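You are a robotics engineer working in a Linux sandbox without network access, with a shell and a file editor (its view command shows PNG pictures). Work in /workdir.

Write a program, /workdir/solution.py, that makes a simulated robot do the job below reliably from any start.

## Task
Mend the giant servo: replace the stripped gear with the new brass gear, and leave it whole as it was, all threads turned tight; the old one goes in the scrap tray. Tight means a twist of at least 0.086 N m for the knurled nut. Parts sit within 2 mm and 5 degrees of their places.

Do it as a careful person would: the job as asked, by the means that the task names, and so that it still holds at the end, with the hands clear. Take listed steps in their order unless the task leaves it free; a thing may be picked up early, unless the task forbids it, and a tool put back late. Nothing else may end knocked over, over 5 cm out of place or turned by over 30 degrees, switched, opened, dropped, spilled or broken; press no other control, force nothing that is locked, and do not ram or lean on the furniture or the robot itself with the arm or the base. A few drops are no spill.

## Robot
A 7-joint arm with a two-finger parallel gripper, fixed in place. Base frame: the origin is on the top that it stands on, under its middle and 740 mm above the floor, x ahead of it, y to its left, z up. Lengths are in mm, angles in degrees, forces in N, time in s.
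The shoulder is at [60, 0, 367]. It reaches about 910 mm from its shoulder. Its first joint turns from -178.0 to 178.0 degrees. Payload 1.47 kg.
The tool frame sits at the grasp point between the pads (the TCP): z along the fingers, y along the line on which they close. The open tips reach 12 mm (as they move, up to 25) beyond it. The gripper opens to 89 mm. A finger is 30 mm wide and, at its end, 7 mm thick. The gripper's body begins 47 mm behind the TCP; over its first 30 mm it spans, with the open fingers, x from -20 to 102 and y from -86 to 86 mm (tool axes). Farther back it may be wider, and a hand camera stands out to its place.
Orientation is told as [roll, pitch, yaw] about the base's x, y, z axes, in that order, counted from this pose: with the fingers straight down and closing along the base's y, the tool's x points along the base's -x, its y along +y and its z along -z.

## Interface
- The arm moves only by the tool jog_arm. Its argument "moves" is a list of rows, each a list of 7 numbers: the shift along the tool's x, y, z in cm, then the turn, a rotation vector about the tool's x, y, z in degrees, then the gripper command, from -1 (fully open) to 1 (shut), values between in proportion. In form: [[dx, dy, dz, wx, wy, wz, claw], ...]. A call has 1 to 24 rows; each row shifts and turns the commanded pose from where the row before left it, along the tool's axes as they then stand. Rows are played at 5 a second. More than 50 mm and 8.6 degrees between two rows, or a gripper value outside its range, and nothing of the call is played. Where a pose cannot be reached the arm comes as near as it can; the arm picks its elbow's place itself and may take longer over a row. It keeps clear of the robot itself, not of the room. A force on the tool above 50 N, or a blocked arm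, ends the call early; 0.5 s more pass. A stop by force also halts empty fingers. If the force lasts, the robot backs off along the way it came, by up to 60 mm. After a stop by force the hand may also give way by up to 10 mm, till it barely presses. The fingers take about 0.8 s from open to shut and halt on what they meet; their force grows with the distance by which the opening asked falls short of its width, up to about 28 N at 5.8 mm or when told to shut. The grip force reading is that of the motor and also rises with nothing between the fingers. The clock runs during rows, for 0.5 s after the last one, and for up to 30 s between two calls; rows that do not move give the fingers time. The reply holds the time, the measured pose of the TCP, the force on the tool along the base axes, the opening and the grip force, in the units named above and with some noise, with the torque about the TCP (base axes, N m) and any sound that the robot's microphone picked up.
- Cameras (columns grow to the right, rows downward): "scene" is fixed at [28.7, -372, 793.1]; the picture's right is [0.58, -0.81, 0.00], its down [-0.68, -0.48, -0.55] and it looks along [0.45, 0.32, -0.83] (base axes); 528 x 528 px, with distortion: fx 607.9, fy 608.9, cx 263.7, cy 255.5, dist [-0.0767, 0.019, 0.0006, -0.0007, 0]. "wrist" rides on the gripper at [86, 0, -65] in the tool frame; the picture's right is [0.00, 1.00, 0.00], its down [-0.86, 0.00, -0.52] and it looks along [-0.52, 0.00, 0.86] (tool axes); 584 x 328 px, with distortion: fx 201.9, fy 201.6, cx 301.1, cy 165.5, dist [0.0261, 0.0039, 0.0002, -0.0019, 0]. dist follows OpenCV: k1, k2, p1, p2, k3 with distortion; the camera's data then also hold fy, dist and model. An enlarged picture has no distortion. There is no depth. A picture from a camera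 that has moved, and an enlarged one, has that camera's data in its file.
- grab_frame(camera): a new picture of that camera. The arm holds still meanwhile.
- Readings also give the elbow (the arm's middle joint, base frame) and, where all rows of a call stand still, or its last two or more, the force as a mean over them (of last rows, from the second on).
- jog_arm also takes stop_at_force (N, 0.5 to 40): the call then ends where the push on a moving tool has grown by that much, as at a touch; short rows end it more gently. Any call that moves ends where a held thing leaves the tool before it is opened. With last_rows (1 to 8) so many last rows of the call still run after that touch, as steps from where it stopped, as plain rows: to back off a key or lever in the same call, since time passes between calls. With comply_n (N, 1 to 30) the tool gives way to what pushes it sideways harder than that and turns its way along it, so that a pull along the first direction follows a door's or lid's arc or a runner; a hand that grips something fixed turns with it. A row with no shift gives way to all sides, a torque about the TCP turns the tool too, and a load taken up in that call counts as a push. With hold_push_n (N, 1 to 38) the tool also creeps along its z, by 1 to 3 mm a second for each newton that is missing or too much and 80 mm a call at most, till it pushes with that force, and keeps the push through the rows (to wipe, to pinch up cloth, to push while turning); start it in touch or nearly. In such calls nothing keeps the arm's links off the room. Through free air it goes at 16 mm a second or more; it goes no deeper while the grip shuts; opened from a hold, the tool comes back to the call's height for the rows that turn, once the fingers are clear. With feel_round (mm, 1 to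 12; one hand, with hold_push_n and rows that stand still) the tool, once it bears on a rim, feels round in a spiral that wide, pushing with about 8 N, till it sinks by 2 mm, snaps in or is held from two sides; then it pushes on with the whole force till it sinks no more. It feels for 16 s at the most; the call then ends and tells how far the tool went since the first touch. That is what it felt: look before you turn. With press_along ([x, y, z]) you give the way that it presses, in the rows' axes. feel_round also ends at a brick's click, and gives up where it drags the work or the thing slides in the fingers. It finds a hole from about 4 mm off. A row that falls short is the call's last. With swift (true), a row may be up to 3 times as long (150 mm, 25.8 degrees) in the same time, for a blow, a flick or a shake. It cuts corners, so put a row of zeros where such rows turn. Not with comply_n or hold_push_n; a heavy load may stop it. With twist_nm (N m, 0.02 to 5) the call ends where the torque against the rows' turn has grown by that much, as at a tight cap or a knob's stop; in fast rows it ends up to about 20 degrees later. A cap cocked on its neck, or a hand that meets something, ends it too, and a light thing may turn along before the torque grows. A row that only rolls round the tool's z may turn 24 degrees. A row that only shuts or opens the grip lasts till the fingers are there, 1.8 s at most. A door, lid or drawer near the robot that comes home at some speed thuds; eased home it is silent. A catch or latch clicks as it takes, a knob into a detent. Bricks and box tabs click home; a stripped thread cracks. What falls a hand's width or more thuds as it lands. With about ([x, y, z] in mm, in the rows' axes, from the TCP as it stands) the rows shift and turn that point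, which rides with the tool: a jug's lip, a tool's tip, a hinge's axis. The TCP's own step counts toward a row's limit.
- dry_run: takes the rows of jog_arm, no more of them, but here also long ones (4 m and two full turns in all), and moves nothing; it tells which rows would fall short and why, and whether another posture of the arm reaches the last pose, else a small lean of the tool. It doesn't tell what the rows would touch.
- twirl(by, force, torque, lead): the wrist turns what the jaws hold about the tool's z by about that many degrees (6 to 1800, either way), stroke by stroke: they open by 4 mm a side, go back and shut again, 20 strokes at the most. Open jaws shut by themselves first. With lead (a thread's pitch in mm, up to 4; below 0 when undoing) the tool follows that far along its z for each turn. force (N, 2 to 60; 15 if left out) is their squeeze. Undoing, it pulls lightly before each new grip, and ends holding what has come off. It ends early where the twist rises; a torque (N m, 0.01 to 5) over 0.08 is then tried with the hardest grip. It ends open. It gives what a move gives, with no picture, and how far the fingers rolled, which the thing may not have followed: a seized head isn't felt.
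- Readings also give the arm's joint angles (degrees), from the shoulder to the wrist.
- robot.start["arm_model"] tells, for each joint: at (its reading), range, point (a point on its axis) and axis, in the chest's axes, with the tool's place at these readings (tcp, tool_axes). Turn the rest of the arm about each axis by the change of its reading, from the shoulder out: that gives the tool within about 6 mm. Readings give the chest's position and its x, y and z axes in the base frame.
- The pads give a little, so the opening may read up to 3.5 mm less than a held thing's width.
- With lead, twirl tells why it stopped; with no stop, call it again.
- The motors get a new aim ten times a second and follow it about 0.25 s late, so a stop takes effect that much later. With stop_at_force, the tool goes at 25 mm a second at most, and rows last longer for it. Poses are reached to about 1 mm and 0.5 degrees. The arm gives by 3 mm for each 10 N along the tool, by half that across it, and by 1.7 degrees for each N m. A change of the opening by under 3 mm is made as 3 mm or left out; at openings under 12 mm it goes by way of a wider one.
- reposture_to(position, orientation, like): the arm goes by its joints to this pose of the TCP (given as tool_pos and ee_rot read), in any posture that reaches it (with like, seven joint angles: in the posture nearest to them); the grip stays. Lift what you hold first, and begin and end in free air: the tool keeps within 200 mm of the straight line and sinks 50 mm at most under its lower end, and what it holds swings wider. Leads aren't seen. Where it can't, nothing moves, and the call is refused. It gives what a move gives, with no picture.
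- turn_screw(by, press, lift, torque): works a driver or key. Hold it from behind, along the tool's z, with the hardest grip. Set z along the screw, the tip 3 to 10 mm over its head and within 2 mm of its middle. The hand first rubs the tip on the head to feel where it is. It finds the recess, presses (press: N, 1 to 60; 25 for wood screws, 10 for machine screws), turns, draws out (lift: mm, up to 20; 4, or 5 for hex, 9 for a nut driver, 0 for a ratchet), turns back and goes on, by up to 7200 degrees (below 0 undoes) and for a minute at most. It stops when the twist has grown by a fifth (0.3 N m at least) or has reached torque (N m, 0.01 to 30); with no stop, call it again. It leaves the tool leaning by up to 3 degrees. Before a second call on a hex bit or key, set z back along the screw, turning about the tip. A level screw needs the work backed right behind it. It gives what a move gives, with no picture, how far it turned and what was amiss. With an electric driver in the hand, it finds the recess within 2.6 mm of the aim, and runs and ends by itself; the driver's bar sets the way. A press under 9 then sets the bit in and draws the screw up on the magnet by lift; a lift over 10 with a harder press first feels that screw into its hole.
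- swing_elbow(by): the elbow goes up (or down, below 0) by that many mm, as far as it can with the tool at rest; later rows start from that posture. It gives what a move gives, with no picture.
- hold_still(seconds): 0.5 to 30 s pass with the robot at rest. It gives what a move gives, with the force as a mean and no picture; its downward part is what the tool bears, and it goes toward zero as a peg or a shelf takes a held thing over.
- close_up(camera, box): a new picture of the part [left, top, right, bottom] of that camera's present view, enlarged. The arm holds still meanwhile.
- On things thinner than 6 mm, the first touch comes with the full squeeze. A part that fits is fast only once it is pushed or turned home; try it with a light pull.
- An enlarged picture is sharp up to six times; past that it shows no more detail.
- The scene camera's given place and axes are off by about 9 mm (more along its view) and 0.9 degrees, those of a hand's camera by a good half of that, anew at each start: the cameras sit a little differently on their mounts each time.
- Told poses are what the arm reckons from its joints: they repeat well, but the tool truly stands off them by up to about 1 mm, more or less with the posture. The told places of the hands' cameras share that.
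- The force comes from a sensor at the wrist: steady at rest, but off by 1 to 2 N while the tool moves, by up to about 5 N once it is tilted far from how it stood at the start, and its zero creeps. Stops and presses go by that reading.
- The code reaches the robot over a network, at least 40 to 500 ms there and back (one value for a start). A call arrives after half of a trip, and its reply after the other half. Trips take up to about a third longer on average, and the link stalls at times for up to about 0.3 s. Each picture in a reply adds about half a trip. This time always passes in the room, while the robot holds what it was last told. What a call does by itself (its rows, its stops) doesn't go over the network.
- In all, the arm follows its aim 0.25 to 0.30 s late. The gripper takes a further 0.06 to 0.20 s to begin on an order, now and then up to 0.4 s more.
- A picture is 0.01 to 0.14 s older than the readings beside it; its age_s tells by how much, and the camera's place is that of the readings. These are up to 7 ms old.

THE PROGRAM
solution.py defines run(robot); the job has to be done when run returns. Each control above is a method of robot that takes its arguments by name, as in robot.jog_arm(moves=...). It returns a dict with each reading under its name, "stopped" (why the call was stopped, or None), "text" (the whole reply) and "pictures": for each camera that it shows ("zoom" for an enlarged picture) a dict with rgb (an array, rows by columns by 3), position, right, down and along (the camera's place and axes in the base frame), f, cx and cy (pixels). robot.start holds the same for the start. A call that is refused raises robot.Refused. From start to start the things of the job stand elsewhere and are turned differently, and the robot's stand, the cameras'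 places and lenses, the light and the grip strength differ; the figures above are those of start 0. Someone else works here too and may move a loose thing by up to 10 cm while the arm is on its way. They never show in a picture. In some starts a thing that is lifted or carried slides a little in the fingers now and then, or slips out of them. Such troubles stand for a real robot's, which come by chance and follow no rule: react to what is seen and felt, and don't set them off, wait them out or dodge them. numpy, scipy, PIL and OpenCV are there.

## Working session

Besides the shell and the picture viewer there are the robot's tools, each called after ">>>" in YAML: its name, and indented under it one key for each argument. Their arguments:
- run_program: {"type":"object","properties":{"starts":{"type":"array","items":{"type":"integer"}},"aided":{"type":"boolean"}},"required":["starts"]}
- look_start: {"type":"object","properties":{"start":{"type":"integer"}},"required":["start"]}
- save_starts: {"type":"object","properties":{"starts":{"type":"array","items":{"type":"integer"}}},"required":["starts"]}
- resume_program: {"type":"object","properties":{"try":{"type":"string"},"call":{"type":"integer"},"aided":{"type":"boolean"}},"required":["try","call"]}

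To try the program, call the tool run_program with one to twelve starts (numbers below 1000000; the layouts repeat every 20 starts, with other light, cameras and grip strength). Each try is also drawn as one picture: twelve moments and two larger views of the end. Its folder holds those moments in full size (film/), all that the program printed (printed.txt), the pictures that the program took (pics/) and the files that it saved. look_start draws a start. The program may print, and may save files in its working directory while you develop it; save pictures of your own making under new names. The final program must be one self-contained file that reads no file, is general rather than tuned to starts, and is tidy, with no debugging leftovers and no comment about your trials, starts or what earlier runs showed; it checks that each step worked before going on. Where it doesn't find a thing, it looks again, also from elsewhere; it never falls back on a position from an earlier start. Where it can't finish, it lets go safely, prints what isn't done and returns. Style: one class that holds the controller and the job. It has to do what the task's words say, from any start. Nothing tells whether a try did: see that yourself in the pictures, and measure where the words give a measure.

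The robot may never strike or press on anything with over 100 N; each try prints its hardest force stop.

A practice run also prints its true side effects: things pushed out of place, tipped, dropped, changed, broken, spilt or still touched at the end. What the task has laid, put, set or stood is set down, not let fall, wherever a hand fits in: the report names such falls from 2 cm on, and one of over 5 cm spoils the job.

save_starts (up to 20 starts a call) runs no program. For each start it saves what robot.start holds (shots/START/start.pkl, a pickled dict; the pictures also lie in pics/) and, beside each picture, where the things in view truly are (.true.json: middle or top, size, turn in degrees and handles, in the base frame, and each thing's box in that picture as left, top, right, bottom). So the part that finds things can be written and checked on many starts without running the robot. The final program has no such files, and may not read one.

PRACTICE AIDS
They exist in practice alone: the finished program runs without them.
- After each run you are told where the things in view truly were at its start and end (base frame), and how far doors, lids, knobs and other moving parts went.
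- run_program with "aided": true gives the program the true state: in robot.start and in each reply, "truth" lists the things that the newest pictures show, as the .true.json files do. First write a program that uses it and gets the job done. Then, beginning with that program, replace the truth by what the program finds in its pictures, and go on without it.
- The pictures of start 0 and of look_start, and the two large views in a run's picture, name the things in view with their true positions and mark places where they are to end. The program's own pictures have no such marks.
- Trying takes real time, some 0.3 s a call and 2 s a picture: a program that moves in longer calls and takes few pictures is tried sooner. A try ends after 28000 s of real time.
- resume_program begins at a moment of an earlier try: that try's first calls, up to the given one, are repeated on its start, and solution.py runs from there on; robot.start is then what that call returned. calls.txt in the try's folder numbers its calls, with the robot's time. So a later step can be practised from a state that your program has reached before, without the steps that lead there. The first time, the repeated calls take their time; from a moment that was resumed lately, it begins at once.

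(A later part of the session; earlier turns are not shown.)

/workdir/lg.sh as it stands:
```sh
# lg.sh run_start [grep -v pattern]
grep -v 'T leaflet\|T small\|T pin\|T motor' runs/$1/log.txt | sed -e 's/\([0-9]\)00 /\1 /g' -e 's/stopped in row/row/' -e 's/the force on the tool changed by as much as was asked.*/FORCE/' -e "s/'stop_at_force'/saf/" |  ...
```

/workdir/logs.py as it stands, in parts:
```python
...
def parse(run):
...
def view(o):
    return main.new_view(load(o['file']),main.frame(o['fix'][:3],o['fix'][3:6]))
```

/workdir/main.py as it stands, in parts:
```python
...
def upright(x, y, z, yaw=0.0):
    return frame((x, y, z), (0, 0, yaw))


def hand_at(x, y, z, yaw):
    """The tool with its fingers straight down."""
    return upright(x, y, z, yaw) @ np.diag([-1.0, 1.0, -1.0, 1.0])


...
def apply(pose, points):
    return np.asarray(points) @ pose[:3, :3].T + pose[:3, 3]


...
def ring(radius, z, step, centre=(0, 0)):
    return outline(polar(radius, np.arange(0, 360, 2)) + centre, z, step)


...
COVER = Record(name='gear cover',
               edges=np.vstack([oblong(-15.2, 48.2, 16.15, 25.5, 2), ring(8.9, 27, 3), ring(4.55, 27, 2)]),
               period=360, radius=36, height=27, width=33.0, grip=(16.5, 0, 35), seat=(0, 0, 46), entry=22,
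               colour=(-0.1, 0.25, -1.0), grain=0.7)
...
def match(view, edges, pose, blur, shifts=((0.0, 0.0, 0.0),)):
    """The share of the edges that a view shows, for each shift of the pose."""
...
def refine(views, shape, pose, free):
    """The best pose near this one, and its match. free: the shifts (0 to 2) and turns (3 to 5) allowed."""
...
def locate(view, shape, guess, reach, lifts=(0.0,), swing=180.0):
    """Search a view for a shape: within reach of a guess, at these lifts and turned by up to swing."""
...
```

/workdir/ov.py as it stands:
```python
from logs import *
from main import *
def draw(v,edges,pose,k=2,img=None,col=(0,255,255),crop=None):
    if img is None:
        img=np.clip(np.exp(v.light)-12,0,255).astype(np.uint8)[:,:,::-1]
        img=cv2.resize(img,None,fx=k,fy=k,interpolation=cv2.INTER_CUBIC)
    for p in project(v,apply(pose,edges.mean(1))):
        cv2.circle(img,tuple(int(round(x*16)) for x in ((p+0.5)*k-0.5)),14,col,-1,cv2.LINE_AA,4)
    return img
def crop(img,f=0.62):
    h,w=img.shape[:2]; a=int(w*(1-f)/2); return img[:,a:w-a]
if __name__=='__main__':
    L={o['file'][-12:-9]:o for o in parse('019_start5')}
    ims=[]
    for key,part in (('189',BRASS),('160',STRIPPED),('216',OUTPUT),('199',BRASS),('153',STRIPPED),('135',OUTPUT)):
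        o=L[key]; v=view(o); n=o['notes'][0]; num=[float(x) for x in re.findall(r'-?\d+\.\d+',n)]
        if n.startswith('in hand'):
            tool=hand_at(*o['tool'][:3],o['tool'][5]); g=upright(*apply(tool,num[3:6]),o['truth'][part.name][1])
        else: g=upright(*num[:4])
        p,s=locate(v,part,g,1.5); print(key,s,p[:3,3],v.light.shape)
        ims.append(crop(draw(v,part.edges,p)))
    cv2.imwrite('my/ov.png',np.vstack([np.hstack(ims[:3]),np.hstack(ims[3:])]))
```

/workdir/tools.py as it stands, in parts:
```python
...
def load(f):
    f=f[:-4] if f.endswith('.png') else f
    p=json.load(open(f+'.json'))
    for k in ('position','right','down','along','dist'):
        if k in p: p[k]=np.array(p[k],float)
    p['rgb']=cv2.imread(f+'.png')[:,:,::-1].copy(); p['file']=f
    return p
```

```bash
cd /workdir && cat > t9.py <<'E'
from ov import *
L={o['file'][-12:-9]:o for o in parse('019_start5')}
ims=[]
for key,part in (('117',COVER),('239',COVER),('233',COVER),('228',COVER)):
    o=L[key]; v=view(o); n=o['notes'][0]; num=[float(x) for x in re.findall(r'-?\d+\.\d+',n)]
    if n.startswith('in hand'):
        tool=hand_at(*o['tool'][:3],o['tool'][5]); g=upright(*apply(tool,num[3:6]),o['truth'][part.name][1])
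    else: g=upright(*num[:4])
    if key=='117': g=upright(*o['servo'][:2],46,o['servo'][3])
    p,s=refine([v],part,g,(0,1,5)); print(key,s,p[:3,3],v.light.shape)
    v.light=np.log(np.clip((np.exp(v.light)-12)/255,0,1)**0.6*255+12)
    ims.append(crop(draw(v,part.edges,p),0.8))
cv2.imwrite('my/ov.png',np.vstack([np.hstack(ims[:2]),np.hstack(ims[2:])]))
E
python3 t9.py
```

```text
117 0.6457428000112851 [ 413.95909209 -101.86976661   46.        ] (327, 584, 3)
239 0.4925377189253299 [282.33787304   6.12000449 103.53      ] (327, 584, 3)
233 0.6574282463713862 [282.98064301   6.70619977   0.        ] (327, 584, 3)
228 0.9670409231154978 [282.07154617   6.67541642   0.        ] (327, 584, 3)
```

View /workdir/my/ov.png

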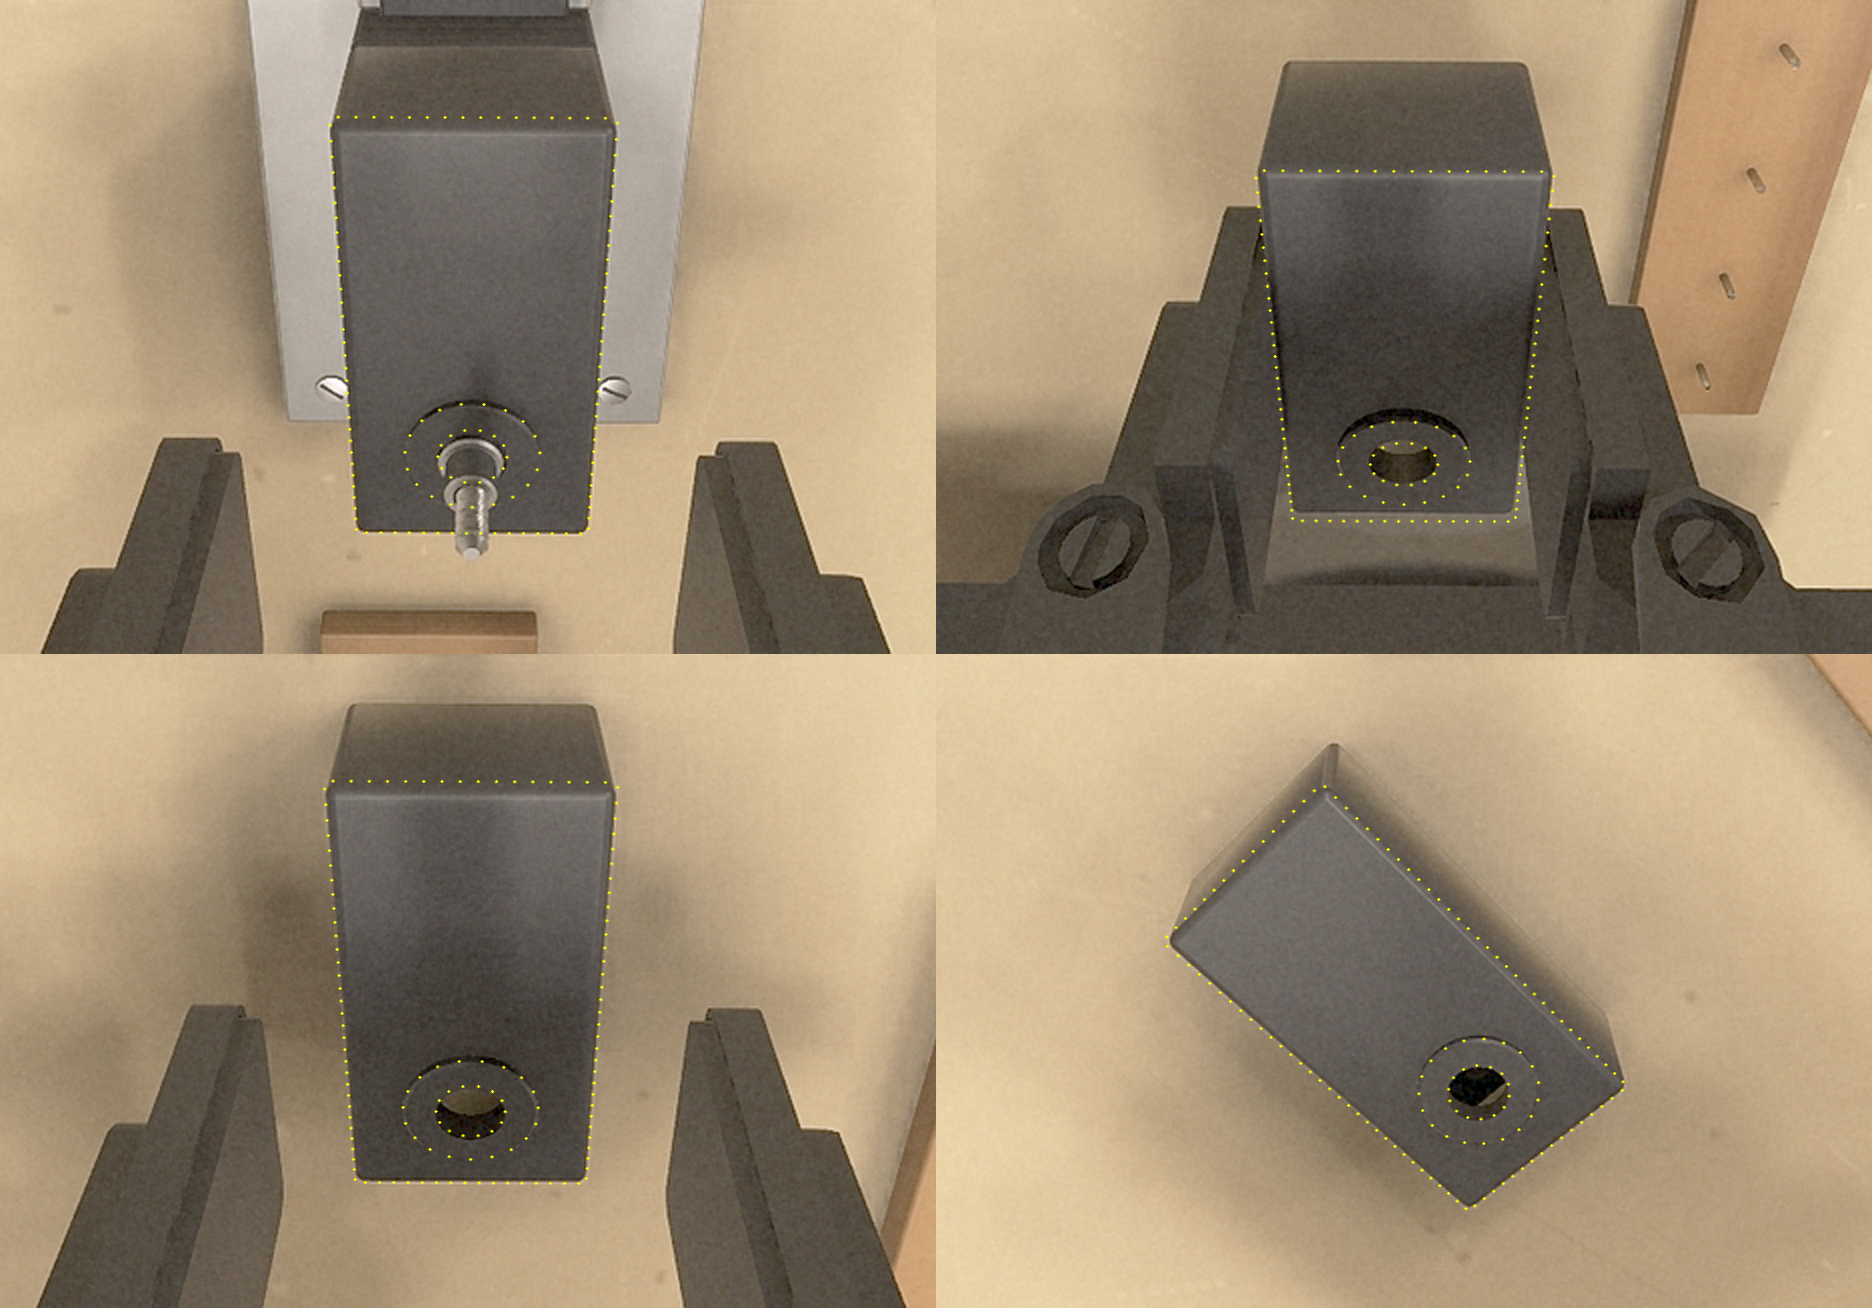

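```bash
cd /workdir && bash lg.sh 019_start5 175 | sed -n '/=== pick knurled/,/in hand knurled/p' | head -64 | grep -v '  T '; echo ......; bash lg.sh 019_start5 175 | tail -n 175 | grep -v '  T ' | awk 'NR<=22 || NR%6==0'
```

```text
=== pick knurled nut
    #22 39.4 jog 1  [412.5, -101.2, 140.1] [-0.1, -0.3, 179.9] F [0.0, 0.0, 0.2] Tz 0.0 gap 27.2 0.1 J7 -19.5   
    #23 40.3 jog 1  [413.8, -101.6, 127.2] [0.3, -0.2, 179.9] F [-0.2, -0.5, -0.1] Tz 0.0 gap 27.2 0.0 J7 -22.3   
    #24 close_up wrist real 58 
on servo knurled nut [414.51 -101.84 83.00 | -0.2 t0.0] 0.846 rel [0.87 -0.30 1.00 | 0.0 t0.0]
    #25 42.0 jog 3 {saf: 4} [414.5, -101.7, 114.7] [-0.1, 0.3, 179.4] F [0.2, -0.1, 0.2] Tz 0.010 gap 27.2 0.0 J7 -26.3   
    #26 43.2 jog 2 {saf: 4} [413.9, -101.5, 109.6] [-0.1, 0.3, 179.9] F [0.1, -0.1, 0.2] Tz 0.010 gap 27.2 0.0 J7 -28.1   
    #27 44.6 jog 1  [413.1, -102.0, 109.7] [-0.3, 0.0, 179.8] F [-0.12, -1.72, 0.64] Tz -0.010 gap 16.0 28.3 J7 -28.4   
    #28 46.6 jog 6  [414.7, -103.1, 109.7] [0.1, -0.1, -58.7] F [2.3, -3.5, 0.0] Tz 0.010 gap 16.0 28.0 J7 -141.9   
    #29 48.5 jog 1  [414.7, -103.1, 109.6] [0.1, -0.1, -58.7] F [0.03, -0.21, 0.09] Tz 0.010 gap 23.9 0.1 J7 -141.8   
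    #30 51.9 jog 13  [412.8, -101.4, 109.6] [0.1, -0.1, 9.6] F [0.0, -0.1, 0.2] Tz 0.010 gap 23.9 0.1 J7 125.3   
    #31 53.2 jog 1  [412.9, -102.2, 109.5] [0.0, -0.1, 9.8] F [0.66, -1.79, 0.23] Tz 0.010 gap 14.8 28.0 J7 125.1   
    #32 56.4 jog 12  [413.8, -101.1, 110.1] [0.2, 0.1, -74.9] F [2.1, 1.1, 0.2] Tz 0.020 gap 14.8 28.2 J7 -125.3   
    #33 57.8 jog 1  [413.2, -101.0, 109.6] [0.2, 0.2, -75.0] F [0.59, 0.42, 0.5] Tz 0.0 gap 23.9 0.2 J7 -125.3   
    #34 61.0 jog 12  [413.5, -101.3, 109.6] [0.1, -0.1, 9.5] F [-0.2, 0.4, 0.2] Tz 0.0 gap 23.9 0.0 J7 126.2   
    #35 62.4 jog 1  [413.6, -102.0, 109.4] [-0.1, -0.1, 9.6] F [0.26, -1.25, 0.26] Tz 0.010 gap 14.8 27.8 J7 126.1   
    #36 65.8 jog 13  [413.9, -101.4, 110.1] [0.0, -0.1, -73.9] F [1.4, -3.2, 0.3] Tz -0.010 gap 14.8 28.0 J7 -125.5   
    #37 67.0 jog 1  [413.6, -100.8, 109.5] [0.0, -0.1, -74.4] F [0.6, -0.67, 0.17] Tz 0.0 gap 23.9 0.0 J7 -124.9   
    #38 70.3 jog 12  [413.6, -101.0, 109.4] [0.0, -0.2, 10.8] F [0.1, 0.1, 0.2] Tz 0.010 gap 23.9 0.0 J7 124.9   
    #39 71.7 jog 1  [413.3, -102.2, 109.2] [-0.1, -0.1, 10.8] F [0.46, -1.75, 0.15] Tz 0.010 gap 15.1 28.0 J7 124.8   
    #40 74.9 jog 12  [413.9, -101.5, 109.7] [0.2, 0.1, -74.2] F [2.0, -2.9, 0.1] Tz -0.010 gap 14.8 28.1 J7 -125.7   
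    #41 76.1 jog 1  [413.4, -101.0, 109.3] [0.0, 0.1, -74.4] F [0.5, -0.52, -0.02] Tz 0.0 gap 23.9 0.1 J7 -125.2   
    #42 79.2 jog 12  [413.9, -100.8, 109.8] [0.1, 0.2, 10.2] F [0.6, 0.0, 0.2] Tz 0.010 gap 23.9 0.0 J7 126.1   
    #43 80.5 jog 1  [413.8, -102.0, 109.9] [0.0, 0.2, 10.3] F [0.46, -1.83, 0.0] Tz 0.0 gap 15.1 28.1 J7 126.0   
    #44 83.9 jog 13  [413.9, -101.6, 110.3] [0.1, 0.0, -73.5] F [1.7, -2.3, 2.7] Tz -0.010 gap 14.8 27.9 J7 -126.0   
    #45 85.1 jog 1  [413.0, -101.1, 109.6] [0.0, 0.0, -73.4] F [0.63, -0.7, 0.76] Tz 0.010 gap 23.9 0.1 J7 -126.0   
    #46 88.4 jog 13  [413.3, -101.2, 110.0] [0.1, 0.0, 10.4] F [-0.1, 0.0, -0.3] Tz 0.020 gap 23.9 0.1 J7 126.9   
    #47 89.8 jog 1  [413.7, -101.9, 109.6] [0.0, 0.0, 10.5] F [0.51, -1.58, 0.03] Tz 0.0 gap 15.1 27.7 J7 126.7   
    #48 93.2 jog 13  [413.9, -101.4, 110.0] [0.2, 0.0, -72.6] F [2.3, -3.2, 0.2] Tz 0.0 gap 14.8 28.2 J7 -126.7   
    #49 94.5 jog 1  [413.2, -100.8, 109.7] [0.0, 0.1, -72.8] F [0.52, -0.99, 0.28] Tz 0.0 gap 23.9 0.1 J7 -126.5   
    #50 97.8 jog 13  [413.9, -100.9, 109.7] [0.1, -0.2, 10.2] F [0.0, 0.0, 0.1] Tz 0.010 gap 23.9 0.1 J7 126.5   
    #51 99.1 jog 1  [413.4, -102.0, 109.6] [0.0, -0.2, 10.3] F [0.19, -1.87, 0.1] Tz 0.010 gap 15.1 27.9 J7 126.4   
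    #52 102.4 jog 13  [413.9, -101.5, 109.9] [0.0, -0.1, -72.8] F [1.7, -3.6, 0.1] Tz 0.0 gap 14.8 28.3 J7 -126.1   
    #53 103.7 jog 6 {saf: 4} [413.9, -101.5, 109.9] [0.0, -0.1, -73.0] F [0.4, -1.2, 0.5] Tz 0.030 gap 14.8 28.0 J7 -126.0  row 3: FORCE
    #54 104.7 jog 1  [413.9, -101.5, 109.9] [0.0, 0.0, -73.2] F [1.21, -1.98, 0.27] Tz 0.010 gap 14.8 27.7 J7 -126.0   
    #55 105.9 jog 1  [413.3, -100.8, 109.7] [0.0, -0.1, -73.2] F [0.53, -0.7, -0.12] Tz 0.010 gap 23.9 0.0 J7 -125.8   
    #56 109.1 jog 12  [413.4, -100.6, 109.8] [0.1, -0.1, 11.1] F [0.0, 0.0, 0.0] Tz 0.0 gap 23.9 0.0 J7 131.1   
    #57 110.5 jog 1  [414.0, -101.9, 110.1] [0.0, -0.2, 11.1] F [1.04, -1.68, 0.12] Tz 0.020 gap 15.1 27.8 J7 130.9   
    #58 113.8 jog 13  [414.1, -101.7, 110.4] [0.0, -0.1, -67.7] F [1.9, -3.4, 0.0] Tz -0.010 gap 14.8 27.7 J7 -129.8   
    #59 115.2 jog 6 {saf: 4} [414.1, -101.8, 110.4] [0.0, -0.1, -67.5] F [0.4, -1.3, 0.6] Tz 0.010 gap 14.8 27.7 J7 -130.2  row 4: FORCE
    #60 116.2 jog 1  [414.1, -101.7, 110.4] [0.1, -0.1, -67.7] F [1.41, -2.07, 0.12] Tz 0.020 gap 14.8 28.1 J7 -130.0   
    #61 117.5 jog 1  [413.5, -101.1, 110.2] [0.0, 0.3, -67.7] F [0.6, -0.63, -0.17] Tz 0.010 gap 23.9 0.1 J7 -130.6   
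    #62 120.9 jog 13  [413.3, -100.9, 110.2] [0.2, 0.0, 11.4] F [0.3, 0.2, 0.2] Tz 0.020 gap 23.9 0.0 J7 134.1   
    #63 122.3 jog 1  [413.4, -102.1, 110.1] [0.1, 0.0, 11.5] F [0.64, -1.53, 0.05] Tz 0.010 gap 15.7 27.9 J7 133.9   
    #64 125.6 jog 13  [413.8, -101.3, 110.4] [0.1, 0.1, -64.6] F [0.8, -0.7, 0.0] Tz 0.0 gap 15.7 27.9 J7 -132.4   
    #65 127.6 jog 6 {saf: 4} [413.1, -100.9, 115.6] [0.1, 0.1, -64.7] F [0.1, 0.0, -0.2] Tz 0.0 gap 15.7 27.6 J7 -132.1   
......
    #268 434.9 jog 12  [413.5, -101.0, 113.2] [0.4, -0.4, -74.2] F [-0.1, -0.4, 0.2] Tz 0.0 gap 23.9 0.1 J7 -125.6   
    #269 436.3 jog 1  [413.6, -101.0, 113.3] [0.4, -0.4, -74.4] F [0.52, -0.07, 0.17] Tz -0.010 gap 15.1 28.2 J7 -125.5   
    #270 440.3 jog 14 {'twist_nm': 0.07} [413.0, -102.1, 112.8] [-0.6, 0.0, 9.2] F [1.5, -3.5, 0.1] Tz 0.010 gap 14.8 27.7 J7 125.8   
    #271 441.4 jog 1  [413.1, -100.7, 113.7] [-0.6, 0.0, 9.7] F [0.3, -1.31, -1.43] Tz 0.010 gap 23.9 0.0 J7 125.9   
    #272 444.6 jog 12  [413.5, -100.9, 113.4] [0.2, -0.3, -74.0] F [0.0, -0.6, 0.2] Tz 0.0 gap 23.9 0.0 J7 -125.6   
    #273 446.0 jog 1  [413.6, -100.7, 113.7] [0.2, -0.4, -74.2] F [0.37, -0.14, 0.06] Tz -0.010 gap 15.1 27.4 J7 -125.5   
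    #274 449.5 jog 14 {'twist_nm': 0.07} [413.3, -101.9, 113.2] [-0.6, -0.1, 9.9] F [0.4, -3.3, 0.0] Tz 0.020 gap 14.8 28.3 J7 125.7   
    #275 450.7 jog 1  [413.5, -100.4, 113.0] [-0.6, -0.1, 10.3] F [0.13, -0.91, -0.15] Tz 0.010 gap 23.9 0.0 J7 125.6   
    #276 453.9 jog 12  [413.5, -101.0, 114.0] [0.1, -0.5, -74.0] F [0.0, -0.4, 0.0] Tz 0.010 gap 23.9 0.1 J7 -125.1   
    #277 455.2 jog 1  [413.6, -101.0, 113.8] [0.1, -0.5, -74.2] F [0.36, -0.21, 0.19] Tz -0.010 gap 15.1 28.0 J7 -124.8   
    #278 459.1 jog 14 {'twist_nm': 0.07} [413.1, -101.8, 113.4] [-0.5, -0.2, 10.5] F [0.6, -3.3, -0.1] Tz 0.010 gap 14.8 28.1 J7 125.3   
    #279 460.3 jog 1  [413.2, -100.4, 113.4] [-0.5, -0.2, 11.0] F [-0.01, -0.88, -0.24] Tz 0.0 gap 23.9 0.0 J7 125.2   
    #280 463.4 jog 12  [413.5, -100.6, 113.9] [0.1, -0.4, -73.7] F [0.2, -0.7, 0.3] Tz 0.010 gap 23.9 0.1 J7 -125.4   
    #281 464.8 jog 1  [413.5, -100.4, 113.5] [0.1, -0.4, -73.8] F [0.38, -0.27, 0.34] Tz 0.0 gap 15.1 27.8 J7 -125.5   
    #282 468.3 jog 14 {'twist_nm': 0.07} [412.5, -102.1, 113.1] [-0.6, -0.1, 10.0] F [0.4, -4.2, 0.2] Tz 0.020 gap 14.8 27.4 J7 126.2   
    #283 469.5 jog 1  [413.9, -100.8, 113.5] [-0.6, -0.1, 10.5] F [0.06, -1.08, -0.59] Tz 0.010 gap 23.9 0.0 J7 126.1   
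    #284 472.9 jog 13  [413.7, -101.0, 113.6] [0.1, -0.5, -73.2] F [0.8, -0.5, 0.2] Tz 0.0 gap 23.9 0.0 J7 -125.8   
    #285 474.3 jog 1  [413.7, -100.7, 113.4] [0.0, -0.5, -73.3] F [0.18, 0.05, 0.1] Tz -0.010 gap 15.1 27.3 J7 -125.5   
    #286 478.0 jog 14 {'twist_nm': 0.07} [413.2, -101.8, 112.9] [-0.5, 0.0, 10.7] F [1.6, -3.7, -0.1] Tz 0.020 gap 14.8 28.0 J7 127.1   
    #287 479.2 jog 1  [413.3, -100.6, 113.1] [-0.6, 0.0, 11.2] F [0.32, -1.17, -1.12] Tz 0.0 gap 23.9 0.1 J7 127.1   
    #288 482.5 jog 13  [413.6, -100.8, 113.4] [0.1, -0.4, -71.2] F [-0.2, -0.1, 0.0] Tz 0.0 gap 23.9 0.0 J7 -127.5   
    #289 483.9 jog 1  [413.6, -100.7, 113.5] [0.1, -0.4, -71.4] F [0.02, -0.07, 0.06] Tz 0.0 gap 15.7 27.7 J7 -127.3   
    #291 489.0 jog 1  [413.5, -100.4, 113.2] [-0.5, -0.3, 11.0] F [0.21, -1.03, -0.09] Tz 0.010 gap 23.9 0.1 J7 126.4   
    #297 499.1 jog 1  [414.3, -101.9, 112.9] [0.4, 0.0, -134.0] F [-0.05, -0.3, 0.05] Tz 0.010 gap 23.9 0.1 J7 -68.3   
    #303 505.4 jog 1  [414.2, -101.8, 112.9] [0.3, 0.0, -144.8] F [-0.17, -0.3, 0.12] Tz 0.040 gap 15.7 28.3 J7 -57.8   
    #309 511.6 jog 2  [414.3, -101.9, 112.8] [0.3, 0.0, -166.7] F [0.1, -0.5, 0.2] Tz 0.160 gap 15.7 27.9 J7 -36.7   
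    #315 517.8 jog 1  [414.6, -101.9, 112.9] [0.4, 0.1, -177.8] F [-0.12, -0.38, 0.29] Tz 0.060 gap 16.0 28.1 J7 -25.9   
    #321 524.1 jog 2  [414.3, -102.1, 112.8] [0.3, 0.1, 160.2] F [0.0, -0.3, 0.1] Tz 0.010 gap 15.1 28.1 J7 -5.0   
    #327 530.0 jog 1  [414.4, -102.1, 112.8] [0.4, 0.1, 149.2] F [0.06, -0.24, 0.52] Tz 0.020 gap 15.1 28.1 J7 5.6   
    #333 536.2 jog 2  [414.0, -102.1, 112.9] [0.0, 0.2, 127.4] F [0.3, -0.4, 0.2] Tz 0.130 gap 16.0 27.6 J7 24.4   
    #339 542.2 jog 1  [413.9, -101.8, 112.9] [0.1, 0.0, 116.1] F [-1.34, 2.01, 0.88] Tz 0.030 gap 16.0 27.9 J7 35.0   
    #345 548.3 jog 2  [414.0, -101.5, 112.9] [0.1, 0.4, 94.5] F [-1.4, 1.7, 0.8] Tz 0.170 gap 15.1 28.0 J7 55.6   
    #350 555.1 jog 9  [414.0, -101.7, 113.3] [0.0, -0.5, -59.9] F [-0.1, 0.2, 0.4] Tz 0.010 gap 24.5 0.1 J7 -138.0   
    #356 562.1 jog 1  [413.9, -102.1, 113.2] [0.4, -0.2, -127.6] F [-0.01, -0.42, 0.09] Tz 0.010 gap 23.9 0.1 J7 -72.5   
    #362 568.6 jog 1  [413.8, -102.1, 113.2] [0.3, -0.2, -138.6] F [0.62, 0.42, 0.07] Tz 0.030 gap 16.0 27.4 J7 -62.0   
    #368 574.9 jog 1  [414.4, -101.6, 113.1] [0.6, 0.2, -160.5] F [0.83, -0.48, 0.31] Tz 0.1 gap 15.1 27.7 J7 -40.8   
    #374 581.0 jog 1  [414.5, -101.6, 113.1] [0.6, 0.2, -171.3] F [0.43, -0.74, 0.09] Tz 0.120 gap 15.1 27.7 J7 -30.2   
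    #380 587.3 jog 1  [414.0, -101.6, 113.0] [0.5, 0.2, 166.4] F [-0.03, -0.32, 0.06] Tz 0.080 gap 16.0 27.5 J7 -8.6   
    #386 593.3 jog 1  [414.0, -101.5, 112.8] [0.5, 0.2, 155.6] F [-0.47, -0.02, 0.14] Tz -0.030 gap 15.7 28.0 J7 1.8   
    #392 599.5 jog 1  [414.0, -101.5, 112.8] [0.1, 0.3, 133.5] F [0.15, -0.38, 0.0] Tz 0.1 gap 15.7 28.2 J7 22.2   
    #398 605.4 jog 1  [414.2, -101.6, 112.8] [0.1, 0.2, 122.4] F [-1.37, 1.82, 0.18] Tz 0.060 gap 16.0 28.4 J7 32.5   
    #404 611.6 jog 1  [414.3, -102.0, 112.9] [-0.1, 0.4, 100.6] F [-0.23, 0.04, 0.23] Tz 0.050 gap 14.8 27.9 J7 52.1   
    #409 close_up wrist real 818 
```

```bash
cd /workdir && bash lg.sh 019_start5 175 | sed -n '/#290 /,$p' | sed -e 's/\[41[0-9.]*, -10[0-9.]*, //' -e 's/F \[.*\] Tz/Tz/' -e 's/\[[-0-9.]*, [-0-9.]*, \([-0-9.]*\)\] Tz/\1 Tz/' | awk '/T knurled/{printf " <nut %s>", $7; next} /jog 1 /{printf " %s", $8; next} {printf "\n%s", $0}' | cut -c1-170; cat runs/019_start5/printed.txt; ls runs/019_start5
```

```text
    #290 487.9 jog 14 {'twist_nm': 0.07} 113.3] 10.6 Tz -0.010 gap 14.8 27.7 J7 126.5    <nut > 0.010
    #292 492.4 jog 13  112.9] -72.3 Tz 0.010 gap 23.9 0.1 J7 -126.8    0.020
    #294 495.8 jog 14 {'twist_nm': 0.07} 113.2] -170.6 Tz -0.020 gap 14.8 28.1 J7 -33.4  row 7: the torque grew by the amount ask
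        T output gear 64.0] 35.0 0 <nut > 0.010
        T output gear 65.0] 35.0 0
    #296 498.1 jog 2  112.9] -133.7 Tz 0.010 gap 23.9 0.1 J7 -68.5    0.010 0.010 0.010 0.040
        T output gear 64.0] 35.0 0
    #301 503.5 jog 2  112.9] -144.8 Tz 0.060 gap 15.7 27.9 J7 -57.9    <nut > 0.030 0.040 0.040
    #305 507.6 jog 2  112.8] -155.8 Tz 0.110 gap 15.7 28.1 J7 -47.2    <nut > 0.060 0.030 0.060
    #309 511.6 jog 2  112.8] -166.7 Tz 0.160 gap 15.7 27.9 J7 -36.7    <nut > 0.060 0.060 0.070
    #313 515.9 jog 2  112.9] -177.5 Tz 0.2 gap 16.0 28.3 J7 -26.2    <nut > 0.080 <nut > 0.060 0.080
    #317 520.0 jog 2  112.9] 171.3 Tz 0.070 gap 16.0 27.9 J7 -15.6    0.030 0.040 0.010
    #321 524.1 jog 2  112.8] 160.2 Tz 0.010 gap 15.1 28.1 J7 -5.0    -0.010 0.010 -0.010
    #325 528.1 jog 2  112.8] 149.5 Tz 0.240 gap 15.1 28.1 J7 5.1    <nut > 0.050 0.020 0.050
    #329 532.1 jog 2  112.9] 138.5 Tz 0.250 gap 15.7 27.8 J7 15.1    <nut > 0.120 <nut > 0.060 0.060
    #333 536.2 jog 2  112.9] 127.4 Tz 0.130 gap 16.0 27.6 J7 24.4    0.070 0.070 0.060
    #337 540.2 jog 2  112.9] 116.1 Tz 0.030 gap 16.0 27.5 J7 35.0    0.040 0.030 0.030
    #341 544.3 jog 2  112.9] 105.0 Tz -0.070 gap 15.1 27.4 J7 45.6    -0.020
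        T round servo horn 78.0] 0.0 0 0.0
        T round servo horn 78.0] 0.0 0 0.010
    #345 548.3 jog 2  112.9] 94.5 Tz 0.170 gap 15.1 28.0 J7 55.6    0.1 0.080 0.070
twist 0.073 0.010 0.010
    #350 555.1 jog 9  113.3] -59.9 Tz 0.010 gap 24.5 0.1 J7 -138.0    0.020
    #352 557.4 jog 15 {'twist_nm': 0.07} 113.5] -60.9 Tz -0.120 gap 15.1 27.5 J7 -136.8  row 2: the torque grew by the amount <nut > 0.0
    #354 560.2 jog 3  113.2] -127.7 Tz 0.010 gap 23.9 0.1 J7 -72.1    0.0 0.010 0.010 0.010
    #359 565.7 jog 2  113.2] -138.5 Tz 0.090 gap 16.0 27.6 J7 -62.0    0.040 0.030 0.030
    #363 569.8 jog 2  113.2] -149.5 Tz -0.010 gap 15.1 28.2 J7 -51.4    -0.030 -0.020 -0.020
    #367 573.9 jog 2  113.1] -160.3 Tz 0.160 gap 15.1 27.7 J7 -40.8    <nut > 0.1 0.050 0.090
    #371 578.0 jog 2  113.1] -171.1 Tz 0.270 gap 15.1 27.5 J7 -30.2    <nut > 0.140 0.080 0.120 <nut >
    #375 582.2 jog 2  113.1] 177.6 Tz 0.160 gap 15.7 27.9 J7 -19.4    <nut > 0.070 0.070 0.080
    #379 586.3 jog 2  113.0] 166.6 Tz 0.130 gap 16.0 27.9 J7 -8.8    0.080 0.060 0.040
    #383 590.4 jog 2  112.8] 155.6 Tz 0.010 gap 15.7 27.7 J7 1.8    -0.040 0.0 -0.030
    #387 594.4 jog 2  112.8] 144.7 Tz 0.130 gap 14.8 27.7 J7 12.1    0.070 <nut > 0.060 0.080
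    #391 598.5 jog 2  112.8] 133.6 Tz 0.2 gap 15.7 27.7 J7 22.1    0.1 0.080 0.070
    #395 602.5 jog 2  112.8] 122.5 Tz 0.110 gap 16.0 27.8 J7 32.5    0.060 0.080 0.060
    #399 606.6 jog 2  112.9] 111.3 Tz 0.030 gap 15.7 27.6 J7 42.1    -0.020 -0.020 0.0
    #403 610.6 jog 2  112.9] 100.6 Tz 0.110 gap 14.8 28.4 J7 52.2    0.050 0.040 0.040
twist 0.107 0.007 0.0 0.0
    #409 close_up wrist real 818 
on servo knurled nut [413.26 -102.31 82.60 | -0.2 t0.0] 0.805 rel [-0.38 -0.77 0.60 | 0.0 t0.0]
    #410 617.2 jog 3  201.3] 100.6 Tz 0.0 gap 27.2 0.2 J7 71.3   
done
calls.txt
film
film.png
log.txt
pics
printed.txt
solution.py
```

```bash
cd /workdir && grep -n 'T knurled' runs/019_start5/log.txt | tail -24 | cut -c1-80; python3 - <<'E'
import json,glob
d=json.load(open(glob.glob('/workdir/shots/5/**/*scene*.true.json',recursive=True)[0]))
print(json.dumps(d)[:2500])
E
```

```text
489:        T knurled nut [414.0, -102.0, 90.0] 31.000 0
494:        T knurled nut [414.0, -102.0, 90.0] 121.000 0
498:        T knurled nut [414.0, -102.0, 90.0] 122.000 0
500:        T knurled nut [414.0, -102.0, 89.0] -148.000 0
504:        T knurled nut [414.0, -102.0, 89.0] -147.000 0
506:        T knurled nut [414.0, -102.0, 89.0] -58.000 0
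511:        T knurled nut [414.0, -102.0, 88.0] 32.000 0
515:        T knurled nut [414.0, -102.0, 88.0] 33.000 0
517:        T knurled nut [414.0, -102.0, 88.0] 122.000 0
523:        T knurled nut [414.0, -102.0, 87.0] 32.000 0
533:        T knurled nut [414.0, -102.0, 87.0] 21.000 0
538:        T knurled nut [414.0, -102.0, 87.0] 10.000 0
543:        T knurled nut [414.0, -102.0, 87.0] -1.000 0
548:        T knurled nut [414.0, -102.0, 87.0] -3.000 0
550:        T knurled nut [414.0, -102.0, 87.0] -4.000 0
562:        T knurled nut [414.0, -102.0, 87.0] -5.000 0
567:        T knurled nut [414.0, -102.0, 87.0] -10.000 0
569:        T knurled nut [414.0, -102.0, 87.0] -11.000 0
595:        T knurled nut [414.0, -102.0, 87.0] 2.000 0
611:        T knurled nut [414.0, -102.0, 87.0] 0.000 0
616:        T knurled nut [414.0, -102.0, 87.0] -9.000 0
620:        T knurled nut [414.0, -102.0, 87.0] -10.000 0
622:        T knurled nut [414.0, -102.0, 87.0] -11.000 0
636:        T knurled nut [414.0, -102.0, 87.0] -12.000 0
{"time_s": 0.0, "things": [{"name": "brass gear", "centre": [495.0, -21.0, 8.0], "size": [21.0, 20.0, 16.0], "yaw": -89.0, "tilt": 0, "foot_top_z": [0.0, 16.0], "box": [259, 322, 271, 332]}, {"name": "round servo horn", "centre": [414.0, -102.0, 78.0], "size": [32.0, 32.0, 8.0], "yaw": 0.0, "tilt": 0, "foot_top_z": [74.0, 82.0], "box": [263, 339, 284, 357]}, {"name": "gear cover", "centre": [430.0, -102.0, 60.0], "size": [64.0, 33.0, 27.0], "yaw": 0.0, "tilt": 0, "foot_top_z": [46.0, 73.0], "box": [259, 330, 299, 372]}, {"name": "knurled nut", "centre": [414.0, -102.0, 87.0], "size": [16.0, 16.0, 11.0], "yaw": 0.0, "tilt": 0, "foot_top_z": [82.0, 93.0], "box": [268, 338, 278, 349]}, {"name": "scrap tray", "top": [430.0, 98.0, 4.0], "size": [104.0, 79.0], "yaw":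 0.0}, {"name": "leaflet", "centre": [417.0, 261.0, 133.0], "size": [420.0, 193.0, 265.0], "yaw": -1.0, "tilt": 0, "foot_top_z": [0.0, 265.0], "box": [-13, 123, 238, 375]}, {"name": "scrap tray", "centre": [430.0, 98.0, 13.0], "size": [110.0, 85.0, 25.0], "yaw": 0.0, "tilt": 0, "foot_top_z": [0.0, 25.0], "box": [158, 287, 228, 345]}]}
```

```bash
cd /workdir && grep -n -B9 -A2 'LOST' runs/019_start4/log.txt | cut -c1-330; for s in 1 2 4 5; do echo "-- $s"; grep -c '' runs/019_start$s/log.txt; grep -o "gap [0-9.]* 2[0-9.]*" runs/019_start$s/log.txt | awk '{print int($3)}' | sort | uniq -c | sort -rn | head -2; done
```

```text
304-near [431.35 200.47 4.00 | -57.1 t0.0] 0.460 both [431.16 200.95 3.73 | -57.0 t0.0] 0.456
305-    #174 237.800 jog 4 {'stop_at_force': 4} [431.1, 201.4, 40.2] [-0.1, 0.3, 113.6] F [0.1, 0.8, -0.2] Tz -0.010 gap 32.500 0.000 J7 75.600   
306-    #175 238.800 jog 2 {'stop_at_force': 4} [431.9, 200.5, 34.4] [0.2, -0.2, 113.2] F [0.1, 0.6, -0.3] Tz -0.010 gap 32.500 0.100 J7 74.700   
307-    #176 239.900 jog 1  [432.1, 200.6, 34.7] [0.1, -0.2, 113.2] F [0.14, 0.41, 0.1] Tz 0.000 gap 20.900 27.800 J7 74.700   
308-        T stripped gear [432.0, 202.0, 12.0] -73.000 1
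309-    #177 241.200 jog 3  [431.6, 200.5, 47.1] [0.1, -0.2, 113.1] F [-0.2, 0.5, -0.2] Tz -0.010 gap 20.900 28.300 J7 75.900   
310-        T stripped gear [431.0, 202.0, 25.0] -73.000 1
311-    #178 242.200 jog 4  [430.4, 200.5, 104.4] [0.1, -0.1, 113.2] F [-0.1, 0.4, -0.5] Tz -0.010 gap 0.000 21.000 J7 82.300  stopped in row 3: the held thing left the tool; the commanded pose is now the measured one 
312-        T stripped gear [470.0, 216.0, 12.0] -51.000 180
313:LOST stripped gear
314-=== pick stripped gear
315-    #179 243.200 jog 2  [431.1, 200.3, 140.2] [0.0, -0.1, 113.2] F [0.0, 0.4, -0.1] Tz -0.020 gap 31.900 0.100 J7 86.800   
-- 1
466
     58 27
     34 28
-- 2
475
     47 27
     30 28
-- 4
363
     34 27
     32 28
-- 5
660
    116 27
    104 28
```

```bash
cd /workdir && cat > t10.py <<'E'
from ov import *
L={o['file'][-12:-9]:o for o in parse('019_start5')}
ims=[]
for key in ('268','262','294','287','206','180'):
    o=L[key]; im=cv2.imread(o['file']); ims.append(crop(cv2.resize(im,None,fx=1.5,fy=1.5,interpolation=cv2.INTER_CUBIC),0.62))
cv2.imwrite('my/ov.png',np.vstack([np.hstack(ims[:3]),np.hstack(ims[3:])]))
E
python3 t10.py
```

```text
(no output)
```

View /workdir/my/ov.png

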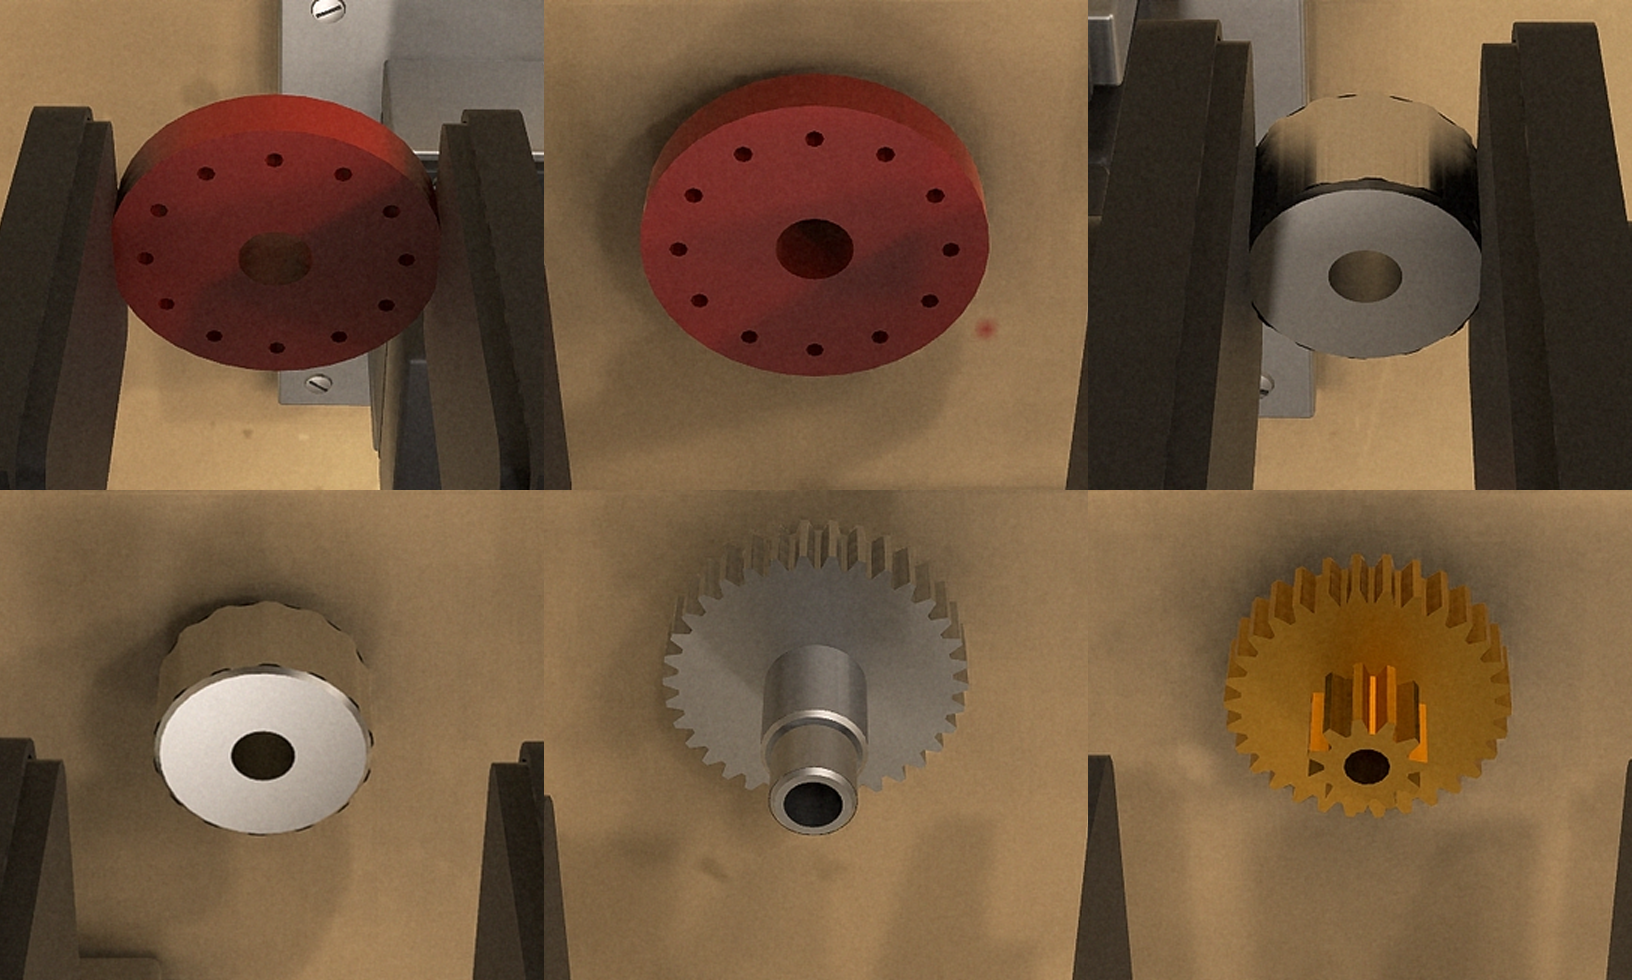

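```bash
cd /workdir && cp main.py main_v1.py && cat > t11.py <<'E'
# joint fit of the cover's dimensions
from ov import *
np.set_printoptions(suppress=True,precision=2,linewidth=170)
S=[]
for run in ('019_start5','019_start2','019_start1','019_start4'):
    for o in parse(run):
        n=o['notes'][0] if o['notes'] else ''
        if not ('cover' in n): continue
        v=view(o); num=[float(x) for x in re.findall(r'-?\d+\.\d+',n)]
        if n.startswith('in hand'):
            tool=hand_at(*o['tool'][:3],o['tool'][5]); g=upright(*apply(tool,num[3:6]),o['truth']['gear cover'][1])
        else: g=upright(*num[:4])
        fixed=n.startswith('on servo')
        if fixed: g=upright(*o['servo'][:2],46,o['servo'][3])
        g,_=refine([v],COVER,g,(0,1,5)) if not fixed else (g,0)
        if not fixed:
            sh=Record(edges=ring(4.55,27,0.7),period=0,radius=5,height=27,grain=.2); g,s=locate(v,sh,g,2)
        def prof(mk,vals):
            sc=np.array([match(v,mk(x),g,1.3)[0] for x in vals]); k=sc.argmax(); return '%.2f(%.2f)'%(vals[k],sc[k])
        def seg(a,b,z):
            t=np.linspace(0.1,0.9,20)[:,None,None]+np.array([-.01,.01])[None,:,None]; return np.dstack([np.array(a)+t*(np.array(b)-np.array(a)),np.full((20,2),z)])
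        print(run[-1],o['file'][-12:-9],n[:8],'back',prof(lambda x:seg((x,-14),(x,14),25),np.arange(-18,-13,.1)),'front',prof(lambda x:seg((x,-14),(x,14),25),np.arange(45,51,.1)),
          'frontfoot',prof(lambda x:seg((x,-14),(x,14),0),np.arange(45,51,.1)),
          'L',prof(lambda y:seg((-14,y),(46,y),25),np.arange(15,18,.05)),'R',prof(lambda y:seg((-14,-y),(46,-y),25),np.arange(15,18,.05)),'bore',prof(lambda r:ring(r,27,.7),np.arange(4,5,.05)),'boss',prof(lambda r:ring(r,27,1),np.arange(8,10,.05)))
E
python3 t11.py
```

```text
5 117 on servo back -15.30(0.65) front 46.60(0.94) frontfoot 47.10(0.88) L 15.90(0.90) R 16.45(0.92) bore 4.00(0.56) boss 9.25(0.47)
5 124 in hand  back -14.60(0.93) front 46.70(1.03) frontfoot 46.30(0.72) L 15.75(0.89) R 15.90(0.80) bore 4.50(0.82) boss 8.80(0.44)
5 228 find gea back -15.20(1.28) front 48.10(1.22) frontfoot 47.40(1.05) L 15.80(1.30) R 16.00(1.23) bore 4.55(0.94) boss 9.00(0.67)
5 239 in hand  back -14.50(0.97) front 47.00(0.99) frontfoot 46.70(0.96) L 15.75(0.88) R 16.00(0.83) bore 4.55(0.87) boss 8.75(0.44)
5 242 in hand  back -14.50(0.94) front 46.90(1.00) frontfoot 46.90(0.70) L 15.80(0.87) R 16.00(0.81) bore 4.55(0.87) boss 8.80(0.52)
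5 249 on servo back -16.30(0.66) front 46.20(0.94) frontfoot 47.00(1.00) L 16.35(0.92) R 16.35(0.93) bore 4.00(0.50) boss 8.95(0.54)
5 254 on servo back -13.10(-0.03) front 47.00(0.96) frontfoot 47.70(0.81) L 16.05(0.90) R 16.25(0.94) bore 4.20(-0.12) boss 9.60(0.09)
2 114 on servo back -15.00(0.67) front 47.00(0.97) frontfoot 47.50(0.92) L 16.10(0.91) R 16.15(0.90) bore 4.20(0.59) boss 9.20(0.62)
2 121 in hand  back -14.60(0.96) front 46.40(0.97) frontfoot 47.10(0.83) L 15.95(0.94) R 15.95(0.87) bore 4.55(0.87) boss 8.80(0.67)
2 126 on servo back -17.70(0.04) front 50.90(-0.02) frontfoot 46.90(1.01) L 15.85(0.01) R 16.00(-0.01) bore 4.00(0.44) boss 9.25(0.01)
2 132 find gea back -17.60(0.01) front 45.00(0.00) frontfoot 45.00(-0.00) L 16.30(0.38) R 15.00(0.00) bore 4.40(0.21) boss 8.00(0.00)
2 135 find gea back -14.70(0.86) front 49.30(0.89) frontfoot 49.50(0.87) L 15.30(0.92) R 16.70(0.88) bore 4.50(0.36) boss 9.85(0.22)
2 147 in hand  back -13.80(0.67) front 49.50(0.59) frontfoot 50.20(0.70) L 17.85(0.15) R 17.55(0.01) bore 4.55(0.21) boss 8.40(0.13)
1 117 on servo back -14.90(0.66) front 46.90(0.98) frontfoot 47.40(0.86) L 16.10(0.93) R 16.25(0.94) bore 4.10(0.59) boss 9.10(0.49)
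1 124 in hand  back -14.80(0.98) front 47.20(0.97) frontfoot 47.00(0.69) L 15.95(0.84) R 16.00(0.80) bore 4.60(0.83) boss 8.80(0.44)
4 115 on servo back -14.90(0.66) front 47.20(0.95) frontfoot 47.70(0.98) L 16.75(0.85) R 15.40(0.86) bore 4.00(0.51) boss 9.55(0.46)
4 122 in hand  back -14.70(0.95) front 46.30(0.94) frontfoot 46.70(0.74) L 15.90(0.89) R 15.75(0.85) bore 4.45(0.89) boss 8.90(0.39)
```

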